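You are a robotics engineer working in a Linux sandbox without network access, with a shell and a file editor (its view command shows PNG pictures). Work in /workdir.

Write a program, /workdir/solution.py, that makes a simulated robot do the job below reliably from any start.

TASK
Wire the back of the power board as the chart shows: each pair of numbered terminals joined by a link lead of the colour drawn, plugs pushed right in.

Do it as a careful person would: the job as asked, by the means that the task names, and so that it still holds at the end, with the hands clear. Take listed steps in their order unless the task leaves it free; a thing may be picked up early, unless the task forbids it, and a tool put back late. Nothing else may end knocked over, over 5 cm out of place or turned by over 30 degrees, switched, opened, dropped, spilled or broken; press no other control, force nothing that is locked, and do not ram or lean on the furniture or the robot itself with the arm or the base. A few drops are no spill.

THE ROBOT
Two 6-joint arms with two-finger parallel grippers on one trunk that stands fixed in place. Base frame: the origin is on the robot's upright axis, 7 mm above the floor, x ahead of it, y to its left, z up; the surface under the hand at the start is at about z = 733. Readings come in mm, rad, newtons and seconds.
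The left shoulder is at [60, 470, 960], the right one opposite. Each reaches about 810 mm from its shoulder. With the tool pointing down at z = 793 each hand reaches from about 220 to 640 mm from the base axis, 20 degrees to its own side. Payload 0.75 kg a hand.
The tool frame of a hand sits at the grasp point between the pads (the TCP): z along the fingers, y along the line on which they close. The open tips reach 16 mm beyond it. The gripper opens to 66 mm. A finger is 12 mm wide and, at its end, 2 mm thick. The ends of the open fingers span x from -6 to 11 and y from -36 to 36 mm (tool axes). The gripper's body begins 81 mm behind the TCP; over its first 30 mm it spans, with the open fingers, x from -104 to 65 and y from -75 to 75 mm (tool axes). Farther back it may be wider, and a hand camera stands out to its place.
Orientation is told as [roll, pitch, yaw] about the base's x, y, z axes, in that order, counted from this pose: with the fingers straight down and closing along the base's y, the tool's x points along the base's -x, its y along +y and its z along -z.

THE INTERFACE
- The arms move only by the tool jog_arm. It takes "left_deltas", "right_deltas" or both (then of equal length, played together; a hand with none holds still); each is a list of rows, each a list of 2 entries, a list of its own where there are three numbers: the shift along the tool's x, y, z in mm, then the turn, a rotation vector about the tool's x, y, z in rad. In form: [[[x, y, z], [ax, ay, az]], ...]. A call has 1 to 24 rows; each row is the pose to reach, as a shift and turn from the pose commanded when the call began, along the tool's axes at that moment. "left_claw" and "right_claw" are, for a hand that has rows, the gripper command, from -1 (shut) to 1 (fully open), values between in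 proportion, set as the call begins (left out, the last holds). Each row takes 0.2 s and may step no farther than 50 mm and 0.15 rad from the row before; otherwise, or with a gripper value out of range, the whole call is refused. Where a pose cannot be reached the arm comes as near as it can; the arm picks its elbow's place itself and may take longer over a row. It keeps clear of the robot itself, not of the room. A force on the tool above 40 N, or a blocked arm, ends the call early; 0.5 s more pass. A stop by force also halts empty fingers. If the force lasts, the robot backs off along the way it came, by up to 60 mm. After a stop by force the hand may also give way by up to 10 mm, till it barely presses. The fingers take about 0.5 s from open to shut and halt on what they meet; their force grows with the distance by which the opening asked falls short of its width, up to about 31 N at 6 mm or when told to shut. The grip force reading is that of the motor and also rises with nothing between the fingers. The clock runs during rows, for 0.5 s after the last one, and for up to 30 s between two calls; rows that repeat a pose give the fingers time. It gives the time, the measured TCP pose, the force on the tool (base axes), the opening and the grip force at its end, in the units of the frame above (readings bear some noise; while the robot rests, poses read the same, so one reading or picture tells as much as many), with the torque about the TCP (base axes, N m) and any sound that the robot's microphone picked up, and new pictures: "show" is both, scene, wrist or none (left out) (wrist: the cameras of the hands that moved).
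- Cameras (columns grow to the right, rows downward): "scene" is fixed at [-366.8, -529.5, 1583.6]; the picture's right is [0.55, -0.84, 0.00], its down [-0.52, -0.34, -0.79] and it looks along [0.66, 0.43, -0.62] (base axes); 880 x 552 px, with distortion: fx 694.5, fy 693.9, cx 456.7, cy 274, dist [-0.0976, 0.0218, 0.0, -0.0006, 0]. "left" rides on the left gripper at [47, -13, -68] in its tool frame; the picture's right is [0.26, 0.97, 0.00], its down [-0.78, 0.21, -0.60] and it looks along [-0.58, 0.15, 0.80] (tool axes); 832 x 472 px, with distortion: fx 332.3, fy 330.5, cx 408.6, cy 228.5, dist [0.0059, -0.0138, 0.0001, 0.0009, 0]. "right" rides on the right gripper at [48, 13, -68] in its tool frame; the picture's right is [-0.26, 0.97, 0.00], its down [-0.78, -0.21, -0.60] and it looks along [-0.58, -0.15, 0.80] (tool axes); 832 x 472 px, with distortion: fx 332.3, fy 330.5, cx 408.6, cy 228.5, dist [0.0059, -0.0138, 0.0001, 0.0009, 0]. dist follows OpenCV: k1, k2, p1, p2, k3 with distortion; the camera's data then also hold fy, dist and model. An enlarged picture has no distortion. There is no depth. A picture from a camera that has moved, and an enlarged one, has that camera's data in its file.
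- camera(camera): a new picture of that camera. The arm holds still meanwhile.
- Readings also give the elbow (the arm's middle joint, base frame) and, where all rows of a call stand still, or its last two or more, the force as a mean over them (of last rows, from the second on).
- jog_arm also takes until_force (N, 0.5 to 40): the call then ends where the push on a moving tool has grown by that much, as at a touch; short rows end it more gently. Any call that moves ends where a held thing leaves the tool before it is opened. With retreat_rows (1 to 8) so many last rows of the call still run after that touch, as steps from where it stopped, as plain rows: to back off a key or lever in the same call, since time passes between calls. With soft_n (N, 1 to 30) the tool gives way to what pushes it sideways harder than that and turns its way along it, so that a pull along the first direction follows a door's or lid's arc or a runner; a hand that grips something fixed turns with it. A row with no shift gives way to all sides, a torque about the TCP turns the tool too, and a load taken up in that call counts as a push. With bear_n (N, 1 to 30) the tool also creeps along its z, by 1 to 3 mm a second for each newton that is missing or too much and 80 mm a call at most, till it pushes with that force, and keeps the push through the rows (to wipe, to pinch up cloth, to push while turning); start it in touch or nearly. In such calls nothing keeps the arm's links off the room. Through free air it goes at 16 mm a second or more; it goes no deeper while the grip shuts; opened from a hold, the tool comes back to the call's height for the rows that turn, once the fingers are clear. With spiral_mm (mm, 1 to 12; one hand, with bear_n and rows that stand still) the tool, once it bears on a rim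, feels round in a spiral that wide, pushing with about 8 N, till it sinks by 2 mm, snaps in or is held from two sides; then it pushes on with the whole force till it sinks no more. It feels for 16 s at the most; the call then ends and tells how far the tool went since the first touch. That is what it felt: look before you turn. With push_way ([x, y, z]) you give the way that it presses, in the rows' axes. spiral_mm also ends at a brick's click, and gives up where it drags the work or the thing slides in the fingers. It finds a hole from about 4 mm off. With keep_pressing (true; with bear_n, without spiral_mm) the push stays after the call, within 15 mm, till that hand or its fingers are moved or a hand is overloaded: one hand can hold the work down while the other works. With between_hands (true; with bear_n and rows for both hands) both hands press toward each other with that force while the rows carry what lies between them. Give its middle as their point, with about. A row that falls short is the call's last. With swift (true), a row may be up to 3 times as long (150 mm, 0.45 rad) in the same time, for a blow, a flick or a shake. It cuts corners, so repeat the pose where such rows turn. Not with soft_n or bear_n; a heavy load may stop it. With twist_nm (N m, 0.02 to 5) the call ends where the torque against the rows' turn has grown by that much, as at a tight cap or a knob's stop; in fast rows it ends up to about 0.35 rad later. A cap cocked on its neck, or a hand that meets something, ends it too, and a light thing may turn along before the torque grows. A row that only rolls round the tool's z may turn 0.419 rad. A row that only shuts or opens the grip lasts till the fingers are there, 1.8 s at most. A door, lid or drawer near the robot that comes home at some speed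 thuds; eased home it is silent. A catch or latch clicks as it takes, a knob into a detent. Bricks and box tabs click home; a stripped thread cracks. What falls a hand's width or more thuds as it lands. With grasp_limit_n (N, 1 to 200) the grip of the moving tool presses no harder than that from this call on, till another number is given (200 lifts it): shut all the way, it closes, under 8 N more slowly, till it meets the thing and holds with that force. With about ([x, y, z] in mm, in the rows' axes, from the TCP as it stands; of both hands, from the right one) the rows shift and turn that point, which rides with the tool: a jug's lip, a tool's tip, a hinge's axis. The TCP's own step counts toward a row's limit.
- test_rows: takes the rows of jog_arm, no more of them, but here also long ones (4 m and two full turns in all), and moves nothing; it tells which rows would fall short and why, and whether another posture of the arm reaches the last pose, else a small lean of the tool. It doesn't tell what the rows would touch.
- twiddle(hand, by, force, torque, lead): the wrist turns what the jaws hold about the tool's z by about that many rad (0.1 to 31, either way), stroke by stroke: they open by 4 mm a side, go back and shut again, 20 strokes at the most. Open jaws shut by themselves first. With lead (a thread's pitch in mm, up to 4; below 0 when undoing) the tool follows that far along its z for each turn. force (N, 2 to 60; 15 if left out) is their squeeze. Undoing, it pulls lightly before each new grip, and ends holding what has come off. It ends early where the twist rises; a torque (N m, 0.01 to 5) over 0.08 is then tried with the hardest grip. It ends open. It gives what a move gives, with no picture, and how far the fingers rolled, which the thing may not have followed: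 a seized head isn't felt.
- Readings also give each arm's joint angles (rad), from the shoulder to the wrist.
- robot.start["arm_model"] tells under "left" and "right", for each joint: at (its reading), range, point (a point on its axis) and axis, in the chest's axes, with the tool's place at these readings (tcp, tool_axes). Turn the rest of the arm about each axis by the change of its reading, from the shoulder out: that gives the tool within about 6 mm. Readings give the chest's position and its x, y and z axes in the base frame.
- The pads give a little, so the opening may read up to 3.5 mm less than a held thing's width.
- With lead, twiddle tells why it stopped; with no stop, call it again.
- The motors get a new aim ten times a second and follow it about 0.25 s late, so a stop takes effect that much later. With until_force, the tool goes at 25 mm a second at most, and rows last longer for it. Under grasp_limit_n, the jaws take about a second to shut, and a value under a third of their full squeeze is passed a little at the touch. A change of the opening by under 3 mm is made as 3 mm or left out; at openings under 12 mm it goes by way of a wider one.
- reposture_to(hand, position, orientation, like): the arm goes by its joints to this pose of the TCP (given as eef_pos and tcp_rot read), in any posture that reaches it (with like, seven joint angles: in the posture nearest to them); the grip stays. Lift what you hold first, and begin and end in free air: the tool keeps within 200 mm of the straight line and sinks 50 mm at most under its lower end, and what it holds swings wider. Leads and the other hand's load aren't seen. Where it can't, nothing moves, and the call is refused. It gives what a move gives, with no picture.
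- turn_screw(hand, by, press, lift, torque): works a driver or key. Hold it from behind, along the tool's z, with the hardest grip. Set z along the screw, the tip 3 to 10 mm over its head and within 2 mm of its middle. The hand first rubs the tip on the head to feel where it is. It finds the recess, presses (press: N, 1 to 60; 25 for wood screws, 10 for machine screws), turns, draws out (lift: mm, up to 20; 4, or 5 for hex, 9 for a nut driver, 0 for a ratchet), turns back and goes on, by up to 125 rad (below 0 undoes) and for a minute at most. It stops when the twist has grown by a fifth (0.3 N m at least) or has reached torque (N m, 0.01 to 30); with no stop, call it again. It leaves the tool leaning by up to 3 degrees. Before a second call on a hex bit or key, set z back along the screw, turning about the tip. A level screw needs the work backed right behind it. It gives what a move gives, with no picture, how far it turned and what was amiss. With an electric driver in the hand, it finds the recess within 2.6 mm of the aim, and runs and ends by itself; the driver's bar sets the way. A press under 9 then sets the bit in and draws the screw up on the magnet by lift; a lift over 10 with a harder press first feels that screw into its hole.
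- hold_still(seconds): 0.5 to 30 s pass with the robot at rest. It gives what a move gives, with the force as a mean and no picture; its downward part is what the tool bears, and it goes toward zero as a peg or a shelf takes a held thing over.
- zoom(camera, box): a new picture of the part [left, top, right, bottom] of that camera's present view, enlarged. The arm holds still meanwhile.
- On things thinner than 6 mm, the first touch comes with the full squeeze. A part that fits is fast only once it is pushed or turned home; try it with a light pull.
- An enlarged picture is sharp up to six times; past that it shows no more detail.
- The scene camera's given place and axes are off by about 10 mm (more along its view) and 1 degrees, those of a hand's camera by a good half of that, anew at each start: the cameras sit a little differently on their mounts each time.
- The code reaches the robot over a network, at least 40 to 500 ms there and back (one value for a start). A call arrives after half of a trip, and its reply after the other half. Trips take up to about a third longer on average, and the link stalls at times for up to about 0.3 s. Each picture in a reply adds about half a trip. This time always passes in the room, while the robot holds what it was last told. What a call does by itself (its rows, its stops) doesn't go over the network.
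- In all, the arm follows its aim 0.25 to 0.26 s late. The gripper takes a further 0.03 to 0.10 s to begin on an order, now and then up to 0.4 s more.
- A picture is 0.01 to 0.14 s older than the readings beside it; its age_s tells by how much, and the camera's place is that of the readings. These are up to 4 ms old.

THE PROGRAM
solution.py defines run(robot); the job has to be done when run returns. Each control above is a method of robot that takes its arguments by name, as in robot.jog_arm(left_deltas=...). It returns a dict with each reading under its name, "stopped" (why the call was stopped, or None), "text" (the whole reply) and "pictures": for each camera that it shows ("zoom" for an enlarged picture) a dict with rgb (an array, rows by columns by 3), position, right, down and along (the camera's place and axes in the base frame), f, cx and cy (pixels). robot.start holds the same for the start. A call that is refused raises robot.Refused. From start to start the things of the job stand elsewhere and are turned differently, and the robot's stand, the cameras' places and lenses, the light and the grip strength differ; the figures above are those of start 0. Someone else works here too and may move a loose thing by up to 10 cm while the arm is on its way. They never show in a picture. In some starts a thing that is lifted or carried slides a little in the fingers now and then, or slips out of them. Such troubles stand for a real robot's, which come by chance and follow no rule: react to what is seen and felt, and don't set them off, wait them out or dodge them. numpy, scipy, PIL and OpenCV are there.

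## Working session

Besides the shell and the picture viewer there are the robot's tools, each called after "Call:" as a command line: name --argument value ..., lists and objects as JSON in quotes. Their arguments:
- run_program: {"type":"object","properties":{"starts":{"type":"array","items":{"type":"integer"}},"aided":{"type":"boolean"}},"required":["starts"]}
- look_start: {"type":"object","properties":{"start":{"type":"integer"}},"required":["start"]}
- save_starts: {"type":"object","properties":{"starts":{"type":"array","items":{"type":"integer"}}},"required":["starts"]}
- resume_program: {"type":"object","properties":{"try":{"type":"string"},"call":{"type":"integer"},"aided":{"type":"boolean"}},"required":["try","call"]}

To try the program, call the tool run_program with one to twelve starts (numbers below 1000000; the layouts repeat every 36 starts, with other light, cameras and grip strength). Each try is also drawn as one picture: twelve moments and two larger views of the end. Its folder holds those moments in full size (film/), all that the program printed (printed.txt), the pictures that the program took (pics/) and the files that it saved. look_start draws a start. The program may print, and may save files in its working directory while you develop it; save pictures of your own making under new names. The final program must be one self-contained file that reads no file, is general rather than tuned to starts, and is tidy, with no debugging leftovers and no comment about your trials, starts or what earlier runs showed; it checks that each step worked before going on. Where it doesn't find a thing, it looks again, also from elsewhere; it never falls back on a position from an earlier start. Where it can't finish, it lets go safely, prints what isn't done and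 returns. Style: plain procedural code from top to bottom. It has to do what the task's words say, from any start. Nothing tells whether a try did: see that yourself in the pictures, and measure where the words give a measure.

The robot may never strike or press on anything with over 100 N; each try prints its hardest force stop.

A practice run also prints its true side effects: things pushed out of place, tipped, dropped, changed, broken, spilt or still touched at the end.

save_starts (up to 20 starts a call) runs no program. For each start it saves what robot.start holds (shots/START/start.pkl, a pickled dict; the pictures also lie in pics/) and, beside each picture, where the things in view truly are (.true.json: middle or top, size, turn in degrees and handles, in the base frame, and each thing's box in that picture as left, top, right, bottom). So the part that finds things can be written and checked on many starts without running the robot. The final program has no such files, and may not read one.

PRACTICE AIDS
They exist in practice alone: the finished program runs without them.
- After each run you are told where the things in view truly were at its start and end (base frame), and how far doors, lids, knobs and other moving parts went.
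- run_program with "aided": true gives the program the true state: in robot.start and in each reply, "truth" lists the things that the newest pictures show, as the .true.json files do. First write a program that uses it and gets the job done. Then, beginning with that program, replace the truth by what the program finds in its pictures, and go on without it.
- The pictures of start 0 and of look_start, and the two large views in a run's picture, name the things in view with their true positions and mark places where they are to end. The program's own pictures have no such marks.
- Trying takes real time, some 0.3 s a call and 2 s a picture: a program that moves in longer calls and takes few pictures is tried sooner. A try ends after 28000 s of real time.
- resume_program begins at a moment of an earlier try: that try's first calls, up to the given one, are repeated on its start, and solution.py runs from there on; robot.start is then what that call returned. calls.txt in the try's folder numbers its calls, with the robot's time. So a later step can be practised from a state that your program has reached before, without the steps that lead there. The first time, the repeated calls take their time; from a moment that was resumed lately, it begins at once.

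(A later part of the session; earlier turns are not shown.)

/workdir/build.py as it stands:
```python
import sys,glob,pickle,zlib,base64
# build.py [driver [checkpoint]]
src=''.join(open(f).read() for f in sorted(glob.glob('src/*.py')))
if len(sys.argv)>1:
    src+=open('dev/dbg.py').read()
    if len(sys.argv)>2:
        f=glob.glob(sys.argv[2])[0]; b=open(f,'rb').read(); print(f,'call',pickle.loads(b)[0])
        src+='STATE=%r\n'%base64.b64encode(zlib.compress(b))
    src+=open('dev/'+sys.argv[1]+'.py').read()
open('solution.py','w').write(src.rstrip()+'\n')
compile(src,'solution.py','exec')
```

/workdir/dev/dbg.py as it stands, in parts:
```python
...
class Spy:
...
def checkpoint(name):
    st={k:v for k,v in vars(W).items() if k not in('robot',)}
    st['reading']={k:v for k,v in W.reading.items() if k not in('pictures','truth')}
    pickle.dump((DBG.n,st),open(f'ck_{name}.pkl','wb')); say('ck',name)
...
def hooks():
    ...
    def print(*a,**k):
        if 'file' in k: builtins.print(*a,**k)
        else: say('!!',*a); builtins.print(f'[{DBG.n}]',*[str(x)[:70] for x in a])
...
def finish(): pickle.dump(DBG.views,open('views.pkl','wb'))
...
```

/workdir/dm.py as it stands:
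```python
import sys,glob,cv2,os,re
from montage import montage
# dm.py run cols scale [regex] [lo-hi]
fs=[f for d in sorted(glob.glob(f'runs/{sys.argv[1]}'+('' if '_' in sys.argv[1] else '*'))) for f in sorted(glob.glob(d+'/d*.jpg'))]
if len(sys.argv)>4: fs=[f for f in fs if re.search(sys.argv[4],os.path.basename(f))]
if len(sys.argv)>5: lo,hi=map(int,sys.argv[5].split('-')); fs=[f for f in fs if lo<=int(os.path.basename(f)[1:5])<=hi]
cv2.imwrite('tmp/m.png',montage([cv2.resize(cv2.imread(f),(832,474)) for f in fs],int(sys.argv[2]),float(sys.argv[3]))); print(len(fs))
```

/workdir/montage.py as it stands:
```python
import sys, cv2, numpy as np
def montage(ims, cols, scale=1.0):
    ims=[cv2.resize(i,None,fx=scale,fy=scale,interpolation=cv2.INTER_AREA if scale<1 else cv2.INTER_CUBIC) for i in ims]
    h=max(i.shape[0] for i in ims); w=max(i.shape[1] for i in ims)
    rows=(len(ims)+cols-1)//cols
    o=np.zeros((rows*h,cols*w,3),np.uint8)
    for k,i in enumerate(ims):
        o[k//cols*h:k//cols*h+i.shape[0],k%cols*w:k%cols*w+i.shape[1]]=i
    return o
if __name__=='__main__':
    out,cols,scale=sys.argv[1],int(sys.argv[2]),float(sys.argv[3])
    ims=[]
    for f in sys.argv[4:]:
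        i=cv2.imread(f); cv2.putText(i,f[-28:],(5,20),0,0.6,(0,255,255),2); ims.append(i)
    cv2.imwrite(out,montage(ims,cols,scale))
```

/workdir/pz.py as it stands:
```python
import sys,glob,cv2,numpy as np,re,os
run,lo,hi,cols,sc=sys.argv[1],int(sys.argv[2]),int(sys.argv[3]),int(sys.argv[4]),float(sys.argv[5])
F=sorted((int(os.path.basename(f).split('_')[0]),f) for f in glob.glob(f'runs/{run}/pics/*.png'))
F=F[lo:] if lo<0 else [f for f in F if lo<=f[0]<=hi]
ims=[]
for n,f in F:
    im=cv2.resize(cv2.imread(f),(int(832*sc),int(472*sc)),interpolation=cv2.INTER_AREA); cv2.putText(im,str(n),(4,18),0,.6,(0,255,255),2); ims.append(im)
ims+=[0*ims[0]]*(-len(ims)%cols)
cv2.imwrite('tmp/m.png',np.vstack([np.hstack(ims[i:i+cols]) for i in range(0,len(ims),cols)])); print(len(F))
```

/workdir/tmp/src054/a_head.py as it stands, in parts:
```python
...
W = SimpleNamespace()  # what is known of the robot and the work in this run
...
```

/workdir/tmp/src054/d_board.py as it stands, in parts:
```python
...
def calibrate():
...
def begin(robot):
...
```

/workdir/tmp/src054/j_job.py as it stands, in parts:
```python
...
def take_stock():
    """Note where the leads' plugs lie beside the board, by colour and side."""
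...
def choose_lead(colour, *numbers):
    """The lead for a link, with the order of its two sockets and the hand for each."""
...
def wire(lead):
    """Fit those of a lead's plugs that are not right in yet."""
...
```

View /workdir/tmp/m.png

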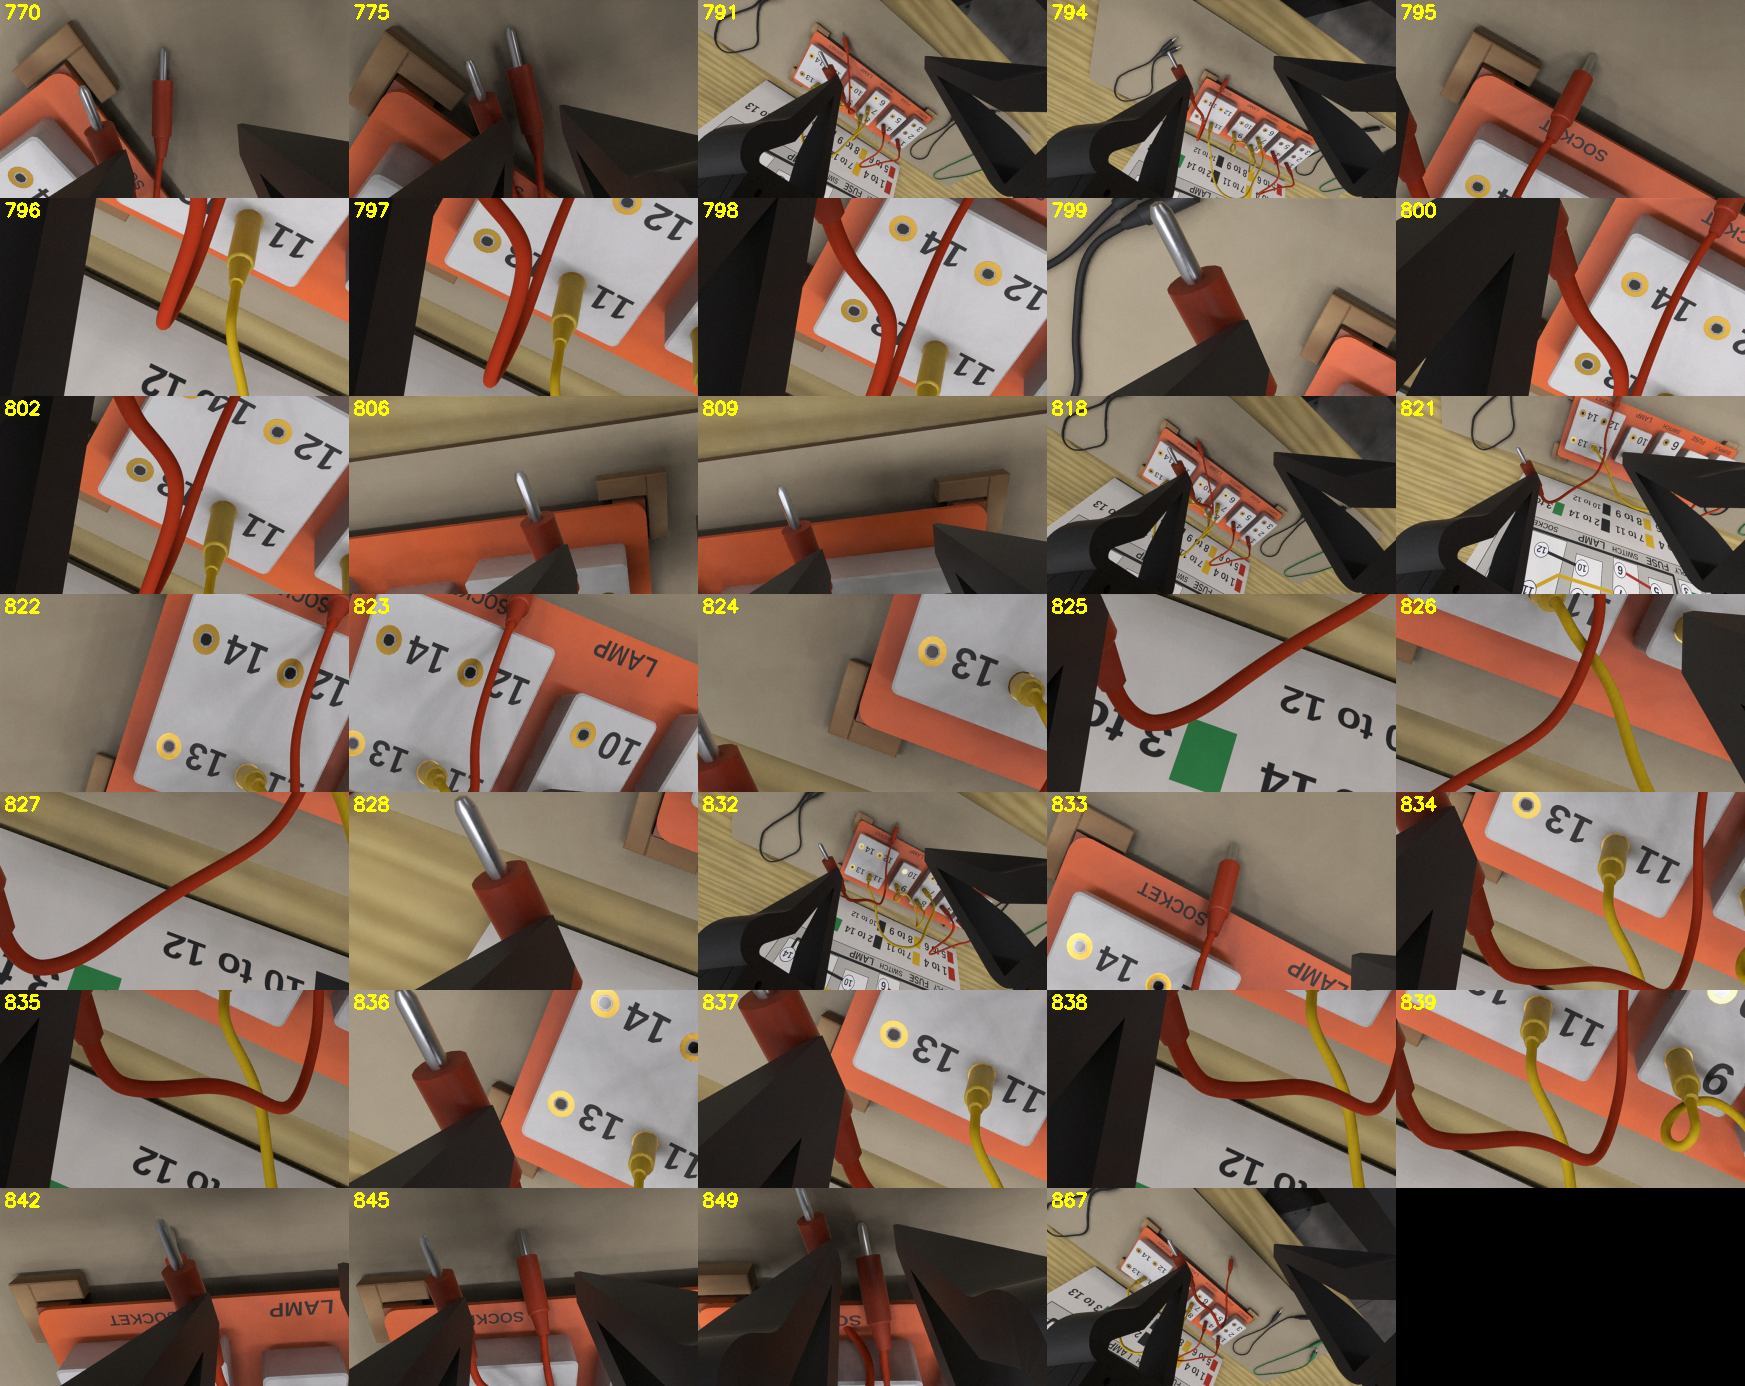

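```bash
cd /workdir && python3 pz.py 054_start79 715 770 5 .42; ls runs/054_start79/pics/*.png | sed 's/.*\///;s/_.*//' | sort -n | tr '\n' ' ' | cut -c250-; sed -n 670,736p runs/054_start79/calls.txt | awk '{printf "%s:%s:%s ",$1,$2,substr($4,1,1)}'; sed -n 14,46p src/h_fit.py
```

```text
15
43 263 282 285 286 289 292 302 314 319 344 356 357 358 361 365 381 392 398 410 435 445 446 449 452 460 472 477 490 501 527 537 538 539 543 546 568 569 570 574 577 593 603 608 633 641 642 645 648 658 670 675 701 710 711 712 715 718 722 725 753 756 757 758 759 760 762 763 764 767 770 775 791 794 795 796 797 798 799 800 802 806 809 818 821 822 823 824 825 826 827 828 832 833 834 835 836 837 838 839 842 845 849 867 868 869 870 871 872 873 874 877 880 883 893 906 911 936 945 946 949 950 951 952 954 955 956 957 962 965 976 980 985 986 989 992 1002 1013 1018 1061 1064 
670:939.0:z 671:941.5:j 672:942.3:j 673:943.8:j 674:945.0:j 675:945.9:j 676:947.1:j 677:948.4:j 678:949.6:j 679:950.7:j 680:951.7:j 681:952.8:j 682:953.8:j 683:955.1:j 684:959.1:j 685:960.4:j 686:962.7:j 687:965.0:j 688:966.2:j 689:967.5:j 690:968.4:j 691:969.6:j 692:970.9:j 693:972.0:j 694:973.2:j 695:974.5:j 696:976.6:j 697:977.7:h 698:977.8:z 699:980.0:j 700:981.1:h 701:981.3:z 702:981.9:z 703:982.7:z 704:984.3:z 705:986.1:z 706:987.8:z 707:989.6:z 708:991.3:z 709:995.2:j 710:996.4:h 711:996.5:z 712:997.7:j 713:998.8:h 714:999.0:z 715:1003.8:j 716:1004.7:j 717:1005.5:j 718:1006.7:h 719:1006.9:z 720:1008.5:j 721:1009.3:j 722:1011.1:j 723:1012.4:j 724:1013.6:j 725:1014.5:j 726:1015.5:j 727:1016.8:j 728:1018.1:j 729:1019.3:j 730:1020.6:j 731:1021.6:j 732:1022.7:j 733:1024.9:j 734:1026.1:h 735:1026.4:z 736:1028.8:j     return best


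def best_angle(hand, number):
    """The angle between plug and fingers that suits a socket best, allowing for a swivel that is a little off."""
    angles = np.arange(0.26, 0.9, 0.07)
    axes = np.stack([np.sin(angles), 0 * angles, np.cos(angles)], 1)
    merits = np.array([upright_pose(hand, number, axis, GRIP + 30 * axis)[0] for axis in axes]) - angles
    return angles[1 + np.min([merits[:-2], merits[1:-1], merits[2:]], 0).argmax()]


def swivel(hand, held, angle):
    """Turn a loosely held plug in the fingers by walking the hand round its pin, which bears on a corner stop."""
    side, pivot = SIDE[hand], from_board(np.add(STOPS[hand], [(0.5, 3, -2)[W.misses[hand] % 3], 0, 0]))
    length, fixed = np.linalg.norm(held.tip - GRIP) - 1.5, obstacles(pivot, level(MAT + 1))
    plans = []
    for skew in (0.17, 0.0, 0.3):
        for roll in (0.3, 0.2, 0.1):
            frame = rot_z(W.board[3] - side * (np.pi / 2 + skew)) @ rot_x(side * roll)
            poses = []
            for tilt, inside in np.linspace([0.68, held.angle], [np.clip(angle, 0.5, 0.68), angle], 12):
                R = frame @ attitude(0, tilt)
                poses.append((pivot - R @ (GRIP + length * np.array([np.sin(inside), 0, np.cos(inside)])), R))
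            margin = min(joint_margin(hand, inverse(hand, *poses[k])) for k in (0, 6, 11))
            room = min(clearance(fixed, *poses[k], 9) for k in (0, 6, 11))
            plans.append((min(room, 6) + 100 * min(margin, 0.05), frame, poses))
    _, frame, poses = max(plans, key=lambda plan: plan[0])
    R = poses[0][1]
    start = pivot - R @ (held.tip - 1.5 * held.axis) + 5 * frame[:, 0]
    travel(hand, start + 20 * frame[:, 2] - 20 * heading(W.board[3]), R, crossing_level(hand, start, 35))
    check_hold(hand)
    move(hand, start + 8 * frame[:, 2], R, step=8)
    settle(hand, start, R, 1.2, 3)
```

View /workdir/tmp/m.png

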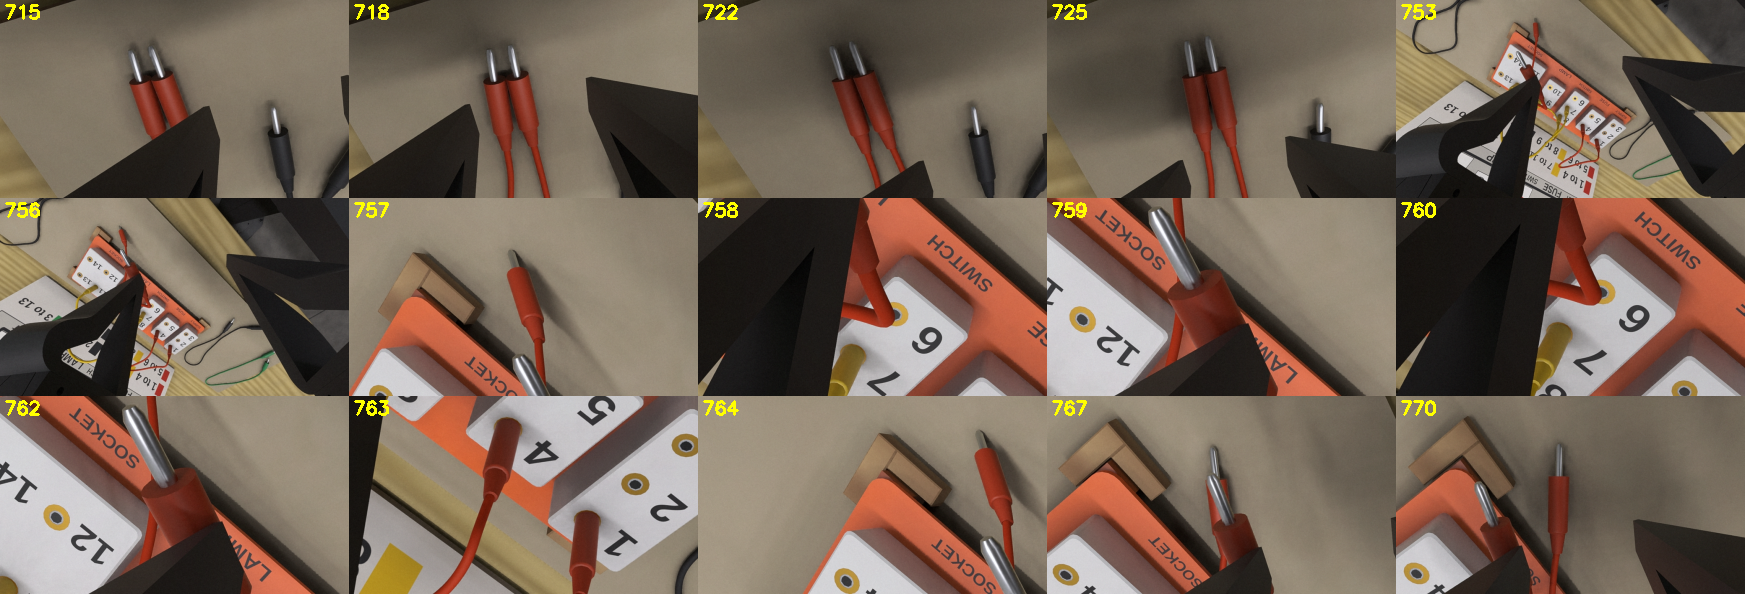

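```bash
cd /workdir && cat dev/e24.py sl.sh; cat > dev/e26.py <<'E'
def run(robot):
    hooks()
    try:
        begin(Spy(robot)); calibrate(); take_stock(); W.stock.pop(('red','left')); checkpoint('c')
        lead=choose_lead('red',5,6); print(lead.ends); lead.ends=lead.ends[:1]; wire(lead)
    except Exception: traceback.print_exc(file=__import__('sys').stdout)
    finish()
E
python3 build.py e26
```

```text
def run(robot):
    restore(robot); hooks(); W.mishaps=23
    try: wire(SimpleNamespace(colour='yellow',long=False,ends=[(9,'right'),(8,'right')],place=from_board([-125,-31,-35])))
    except Trouble: pass
    finish()
#!/bin/bash
# sl.sh run start lo hi
awk -F'[][]' -v a=$3 -v b=$4 '$2>=a && $2<=b' runs/$1_start$2/say.txt | grep -v "   plan" | sed -E 's/ +/ /g; s/([0-9]\.[0-9])[0-9]+/\1/g; s/push None //' | cut -c1-170
```

Call:
run_program --starts '[79,7]' --aided true

```text
start 79: the program ran to its end; ended at 229 s after 161 calls; force stops 0; side effects: none; picture: runs/055_start79/film.png
truly, at the start (base frame, mm): yellow link lead middle [589.0, 401.0, 739.0]; yellow link plug middle [534.0, 454.0, 741.0], turned 52.0 degrees; yellow link plug middle [514.0, 429.0, 741.0], turned 52.0 degrees; green link lead middle [482.0, 242.0, 749.0]; green link plug middle [390.0, 265.0, 752.0], turned 128.0 degrees; green link plug middle [361.0, 237.0, 752.0], turned 84.0 degrees; red link lead middle [464.0, 168.0, 750.0]; red link plug middle [398.0, 201.0, 752.0], turned 64.0 degrees; red link plug middle [399.0, 164.0, 752.0], turned 98.0 degrees; black link lead middle [457.0, 113.0, 749.0]; black link plug middle [332.0, 147.0, 752.0], turned 41.0 degrees; black link plug middle [376.0, 96.0, 752.0], turned 112.0 degrees; yellow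 link lead middle [676.0, -605.0, 739.0]; yellow link plug middle [599.0, -590.0, 741.0], turned 91.0 degrees; yellow link plug middle [600.0, -622.0, 741.0], turned 91.0 degrees; black link lead middle [477.0, -373.0, 749.0]
truly, at the end (base frame, mm): yellow link lead middle [589.0, 401.0, 739.0]; yellow link plug middle [534.0, 454.0, 741.0], turned 52.0 degrees; yellow link plug middle [514.0, 429.0, 741.0], turned 52.0 degrees; green link lead middle [482.0, 242.0, 749.0]; green link plug middle [391.0, 265.0, 752.0], turned 128.0 degrees; green link plug middle [361.0, 237.0, 752.0], turned 84.0 degrees; red link lead middle [464.0, 168.0, 750.0]; red link plug middle [398.0, 201.0, 752.0], turned 64.0 degrees; red link plug middle [399.0, 164.0, 752.0], turned 98.0 degrees; black link lead middle [457.0, 112.0, 749.0]; black link plug middle [332.0, 147.0, 752.0], turned 42.0 degrees; black link plug middle [373.0, 96.0, 752.0], turned 107.0 degrees; yellow link lead middle [676.0, -605.0, 739.0]; yellow link plug middle [599.0, -590.0, 741.0], turned 91.0 degrees; yellow link plug middle [600.0, -622.0, 741.0], turned 91.0 degrees; black link lead middle [477.0, -373.0, 749.0]
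[82] [(6, 'right'), (5, 'right')]

start 7: the program ran to its end; ended at 293 s after 194 calls; force stops 0; side effects: none; picture: runs/055_start7/film.png
truly, at the start (base frame, mm): yellow link lead middle [589.0, 401.0, 739.0]; yellow link plug middle [534.0, 454.0, 741.0], turned 52.0 degrees; yellow link plug middle [514.0, 429.0, 741.0], turned 52.0 degrees; green link lead middle [482.0, 242.0, 749.0]; green link plug middle [390.0, 265.0, 752.0], turned 128.0 degrees; green link plug middle [361.0, 237.0, 752.0], turned 84.0 degrees; red link lead middle [464.0, 168.0, 750.0]; red link plug middle [398.0, 201.0, 752.0], turned 64.0 degrees; red link plug middle [399.0, 164.0, 752.0], turned 98.0 degrees; black link lead middle [457.0, 113.0, 749.0]; black link plug middle [332.0, 147.0, 752.0], turned 41.0 degrees; black link plug middle [376.0, 96.0, 752.0], turned 112.0 degrees; yellow link lead middle [676.0, -605.0, 739.0]; yellow link plug middle [599.0, -590.0, 741.0], turned 91.0 degrees; yellow link plug middle [600.0, -622.0, 741.0], turned 91.0 degrees; black link lead middle [477.0, -373.0, 749.0]
truly, at the end (base frame, mm): yellow link lead middle [589.0, 401.0, 739.0]; yellow link plug middle [534.0, 454.0, 741.0], turned 52.0 degrees; yellow link plug middle [514.0, 429.0, 741.0], turned 52.0 degrees; green link lead middle [482.0, 242.0, 749.0]; green link plug middle [391.0, 265.0, 752.0], turned 128.0 degrees; green link plug middle [361.0, 237.0, 752.0], turned 84.0 degrees; red link lead middle [464.0, 168.0, 750.0]; red link plug middle [398.0, 201.0, 752.0], turned 65.0 degrees; red link plug middle [399.0, 164.0, 752.0], turned 98.0 degrees; black link lead middle [457.0, 112.0, 749.0]; black link plug middle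 [332.0, 147.0, 752.0], turned 41.0 degrees; black link plug middle [374.0, 96.0, 752.0], turned 108.0 degrees; yellow link lead middle [676.0, -605.0, 739.0]; yellow link plug middle [599.0, -590.0, 741.0], turned 91.0 degrees; yellow link plug middle [600.0, -622.0, 741.0], turned 91.0 degrees; black link lead middle [477.0, -373.0, 749.0]
[87] [(6, 'right'), (5, 'right')]
```

```bash
cd /workdir && for s in 79 7; do awk -F'[][]' '$2>=80 && $2<=125' runs/055_start$s/say.txt | sed -E 's/ +/ /g; s/([0-9]\.[0-9])[0-9]+/\1/g' | cut -c1-150 | head -40; echo; done; python3 dm.py 055_start7 4 .5 'survey|confirm|inspect' 80-160; cp tmp/m.png tmp/m2.png; python3 pz.py 054_start79 710 725 4 .5
```

```text
[82] stock {('red', 'right'): [[-125, -330]], ('black', 'right'): [[-70, -245], [-84, -277]], ('yellow', 'right'): [[178, -521], [180, -556]], ('red',
[82] ck c
[82] !! [(6, 'right'), (5, 'right')]
[82] === FIT red 6 right
[87] confirm red [-137.3 -318.9 -39.2] [-1. 0.0 -0.0] s44 t89 moved [ 0.2 1.5 -4.3] 
[88] confirm red [-137.8 -329.2 -37.5] [-1. 0.0 -0. ] s48 t90 moved [-0.3 -1.1 -2.7] 
[88] survey right red [-125. -330. -35.] [([-137, -319], 0.4), ([-138, -329], 0.4)]
[88] plan right 4.4 18.0 False
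[88] plan right 5.2 18.0 True
[88] chosen [-137. -319. -39.] right
[88] plan right 4.4 18.0 False
[89] at [-141.2 -249.6 14.1] miss [-1.2 0.7 -0.7] push None F [2.0, 0.1, 2.3] w 31.9
[92] at [-141.6 -292.6 -5.1] miss [-0.9 -0.2 0.0] push None F [1.8, 0.4, 2.6] w 31.9
[94] inspect red [-138.0 -319.2 -35.1] [-1. 0.0 -0. ] s46 t90 moved [-0.6 -0.2 3.8] 
[94] confirm red [-136.7 -319.4 -37.9] [-1. 0.0 -0.0] s54 t89 moved [ 0.5 -0.4 1.1] 
[94] plan right 3.2 18.0 True
[95] at [-115.2 -251.2 19.9] miss [-0.7 0.0 1.1] push None F [1.3, 0.7, 1.6] w 31.9
[98] at [-116.1 -293.8 -1.6] miss [-0.5 -0.6 -0.4] push None F [1.8, -0.2, 2.5] w 31.9
[100] inspect red [-138.5 -318.9 -33.9] [-1. 0.0 0.0] s69 t90 moved [-0.4 0.3 1.0] 
[100] plan right 0.3 18.0 True
[101] at [-118.7 -292.8 -38.8] miss [0.0 0.0 0.3] push None F [1.1, -0.8, 1.7] w 18.0
[102] at [-118.6 -287.7 -54.2] miss [0.3 5.0 0.0] push [0. 0. 0.] F [0.7, 3.9, 8.1] w 17.4
[103] at [-118.4 -287.3 -54.5] miss [0.5 5.5 1.7] push [0. 0. 0.] F [-2.2, 3.2, 19.0] w 17.6
[104] at [-118.7 -286.9 -54.4] miss [-0.2 0.3 0.1] push [0. 0. 0.] F [-0.4, -1.2, 8.6] w 18.3
[106] at [-118.2 -286.5 -10.9] miss [ 0.4 0.5 -0.7 ] push None F [-1.0, 0.8, -4.2] w 7.9
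[106] picked True w 7.9
[112] held angle 94 y 0.3 out 14.9 tip [31.3 0.1 11.3] s81 w 7.9 world y-221 t95 
[112] swivel to 13 ()
[113] at [-95.0 -85.8 -19.5] miss [1.6 0.3 0.3] push None F [-2.9, -1.6, 2.3] w 7.9
[114] at [-72.9 -85.8 -31.8] miss [ 0.3 -0.6 -0.5] push None F [-4.2, -2.1, 1.6] w 7.9
[115] at [-71.2 -84.9 -39.2] miss [-0.2 -0.4 -0.3 ] push None F [-3.9, -2.2, 3.5] w 7.9
[117] at [ -65.3 -116.0 -31.0] miss [-3.1 5.2 1.0] push [0. 0. 0.] F [2.6, 3.7, -2.5] w 8.6
[119] at [ -64.3 -115.8 -30.8] miss [ 1.3 -2.5 0.1 ] push [0. 0. 0.] F [-7.3, -5.9, 7.0] w 7.9
[120] at [ -91.8 -120.1 11.5] miss [ 0.1 -0.3 -0.5] push None F [4.4, 2.5, -3.7] w 7.9
[122] held angle 26 y 0.7 out 18.3 tip [13.2 0.3 41.1] s74 w 7.9 world y-63 t17 
[123] at [-73.8 20.8 25.1] miss [-0.2 0.5 1.5] push None F [-3.9, -3.6, -0.2] w 7.9
[124] at [-24.3 19.4 26.2] miss [ 1.1 -0.8 1.2] push None F [-4.8, -4.5, -0.5] w 7.7
[125] at [-26.6 21.3 18.2] miss [-1.1 1.1 -0.7] push None F [1.3, -0.1, 2.4] w 7.7

[80] confirm NONE yellow [151. 100. -35.] 0.6
[81] confirm black [-112.8 203.9 -39.0] [-0.9 -0.4 -0.0] s62 t89 moved [ 1.1 -2.0 -4.1] truth d[1, -6, 5] t90
[82] confirm black [-160.5 270.4 -39.7] [-0.6 0.7 0. ] s30 t90 moved [ 0.6 0.1 -4.7] truth d[3, -5, 6] t90
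[83] confirm green [-104.5 386.9 -37.7] [-0.7 -0.6 0.0] s68 t90 moved [-0.2 -0.0 -2.9] truth d[5, -8, 4] t90
[84] confirm green [-137.9 361.9 -36.4] [-0.9 0.1 -0.1] s47 t83 moved [ 0.3 0.2 -1.7] truth d[5, -6, 2] t90
[87] stock {('red', 'right'): [[-126, -329]], ('black', 'right'): [[-70, -244], [-84, -276]], ('yellow', 'right'): [[179, -556], [177, -521]], ('red',
[87] ck c
[87] !! [(6, 'right'), (5, 'right')]
[87] === FIT red 6 right
[92] confirm red [-138.3 -318.4 -36.5] [-1. 0.0 -0. ] s34 t90 moved [ 0.1 9.5 -1.7] 
[93] confirm red [-138.4 -328.7 -36.9] [-1. 0.0 -0. ] s34 t90 moved [-0.5 -8.8 -2.1] 
[93] survey right red [-126. -329. -35.] [([-138, -318], 0.3), ([-138, -329], 0.3)]
[93] plan right 4.2 18.0 False
[93] plan right 4.2 20.0 False
[97] confirm red [-138.0 -319.4 -38.9] [-1. 0.0 -0.0] s38 t90 moved [ 0.4 -0.1 -4.0] 
[98] confirm red [-138.0 -319.0 -36.8 ] [-0.9 0.0 -0.1] s35 t81 moved [ 0.8 9.1 -2.0] 
[98] survey right red [-110. -280. -35.] [([-138, -319], 0.3)]
[98] plan right 4.3 18.0 False
[98] chosen [-138. -319. -39.] right
[98] plan right 4.3 18.0 False
[99] at [-140.9 -250.9 15.5] miss [-0.3 -0.0 0.4] push None F [0.2, 0.2, 2.0] w 31.9
[102] at [-141.5 -292.1 -4.7] miss [0.0 0.7 0.1] push None F [2.3, 0.9, 2.3] w 31.9
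[104] inspect red [-139.2 -318.7 -34.2] [-1. 0.0 -0. ] s46 t90 moved [-1.1 0.6 4.3] 
[104] confirm red [-138.2 -319.0 -36.5] [-1. 0.0 -0.0] s58 t90 moved [-0.2 0.3 2.2] 
[104] plan right 5.0 18.0 False
[105] at [-144.1 -291.8 -38.9] miss [-1.4 0.4 0.4] push None F [2.4, -0.1, 2.6] w 18.0
[106] at [-142.8 -292.0 -40.8] miss [-0.1 0.2 -0.4] push None F [-3.9, -0.3, 1.2] w 18.0
[107] at [-143.8 -291.0 -50.5] miss [-1.1 1.2 3.9] push [0. 0. 0.] F [-4.8, 0.1, 25.2] w 18.0
[108] at [-144.9 -291.6 -52.8] miss [-1.0 -0.5 -2.2] push [0. 0. 0.] F [0.6, 0.9, -2.3] w 18.0
[110] at [-145.4 -291.6 -10.8] miss [-0.5 -0.0 -0.4] push None F [-1.1, 0.0, -4.4] w 1.9
[110] picked False w 1.9
[110] stage
[119] === FIT red 6 right
[123] confirm red [-121.1 32.4 -36.4] [-0.5 -0.8 -0.0] s68 t87 moved [ 0.0 -0.7 -1.7 ] 
[124] confirm red [-102.8 -84.8 -34.8] [-0.2 -0.9 -0.0] s98 t88 moved [ 0.2 0.0 -0.2] 
[124] survey right red [-125. 22. -35.] [([-121, 32], 0.6), ([-103, -85], 0.9)]
[124] plan left 0.1 20.0 True
[124] plan right 0.0 20.0 True
[124] plan left 7.2 21.8 False
[124] plan right 0.7 20.0 True

17
7
```

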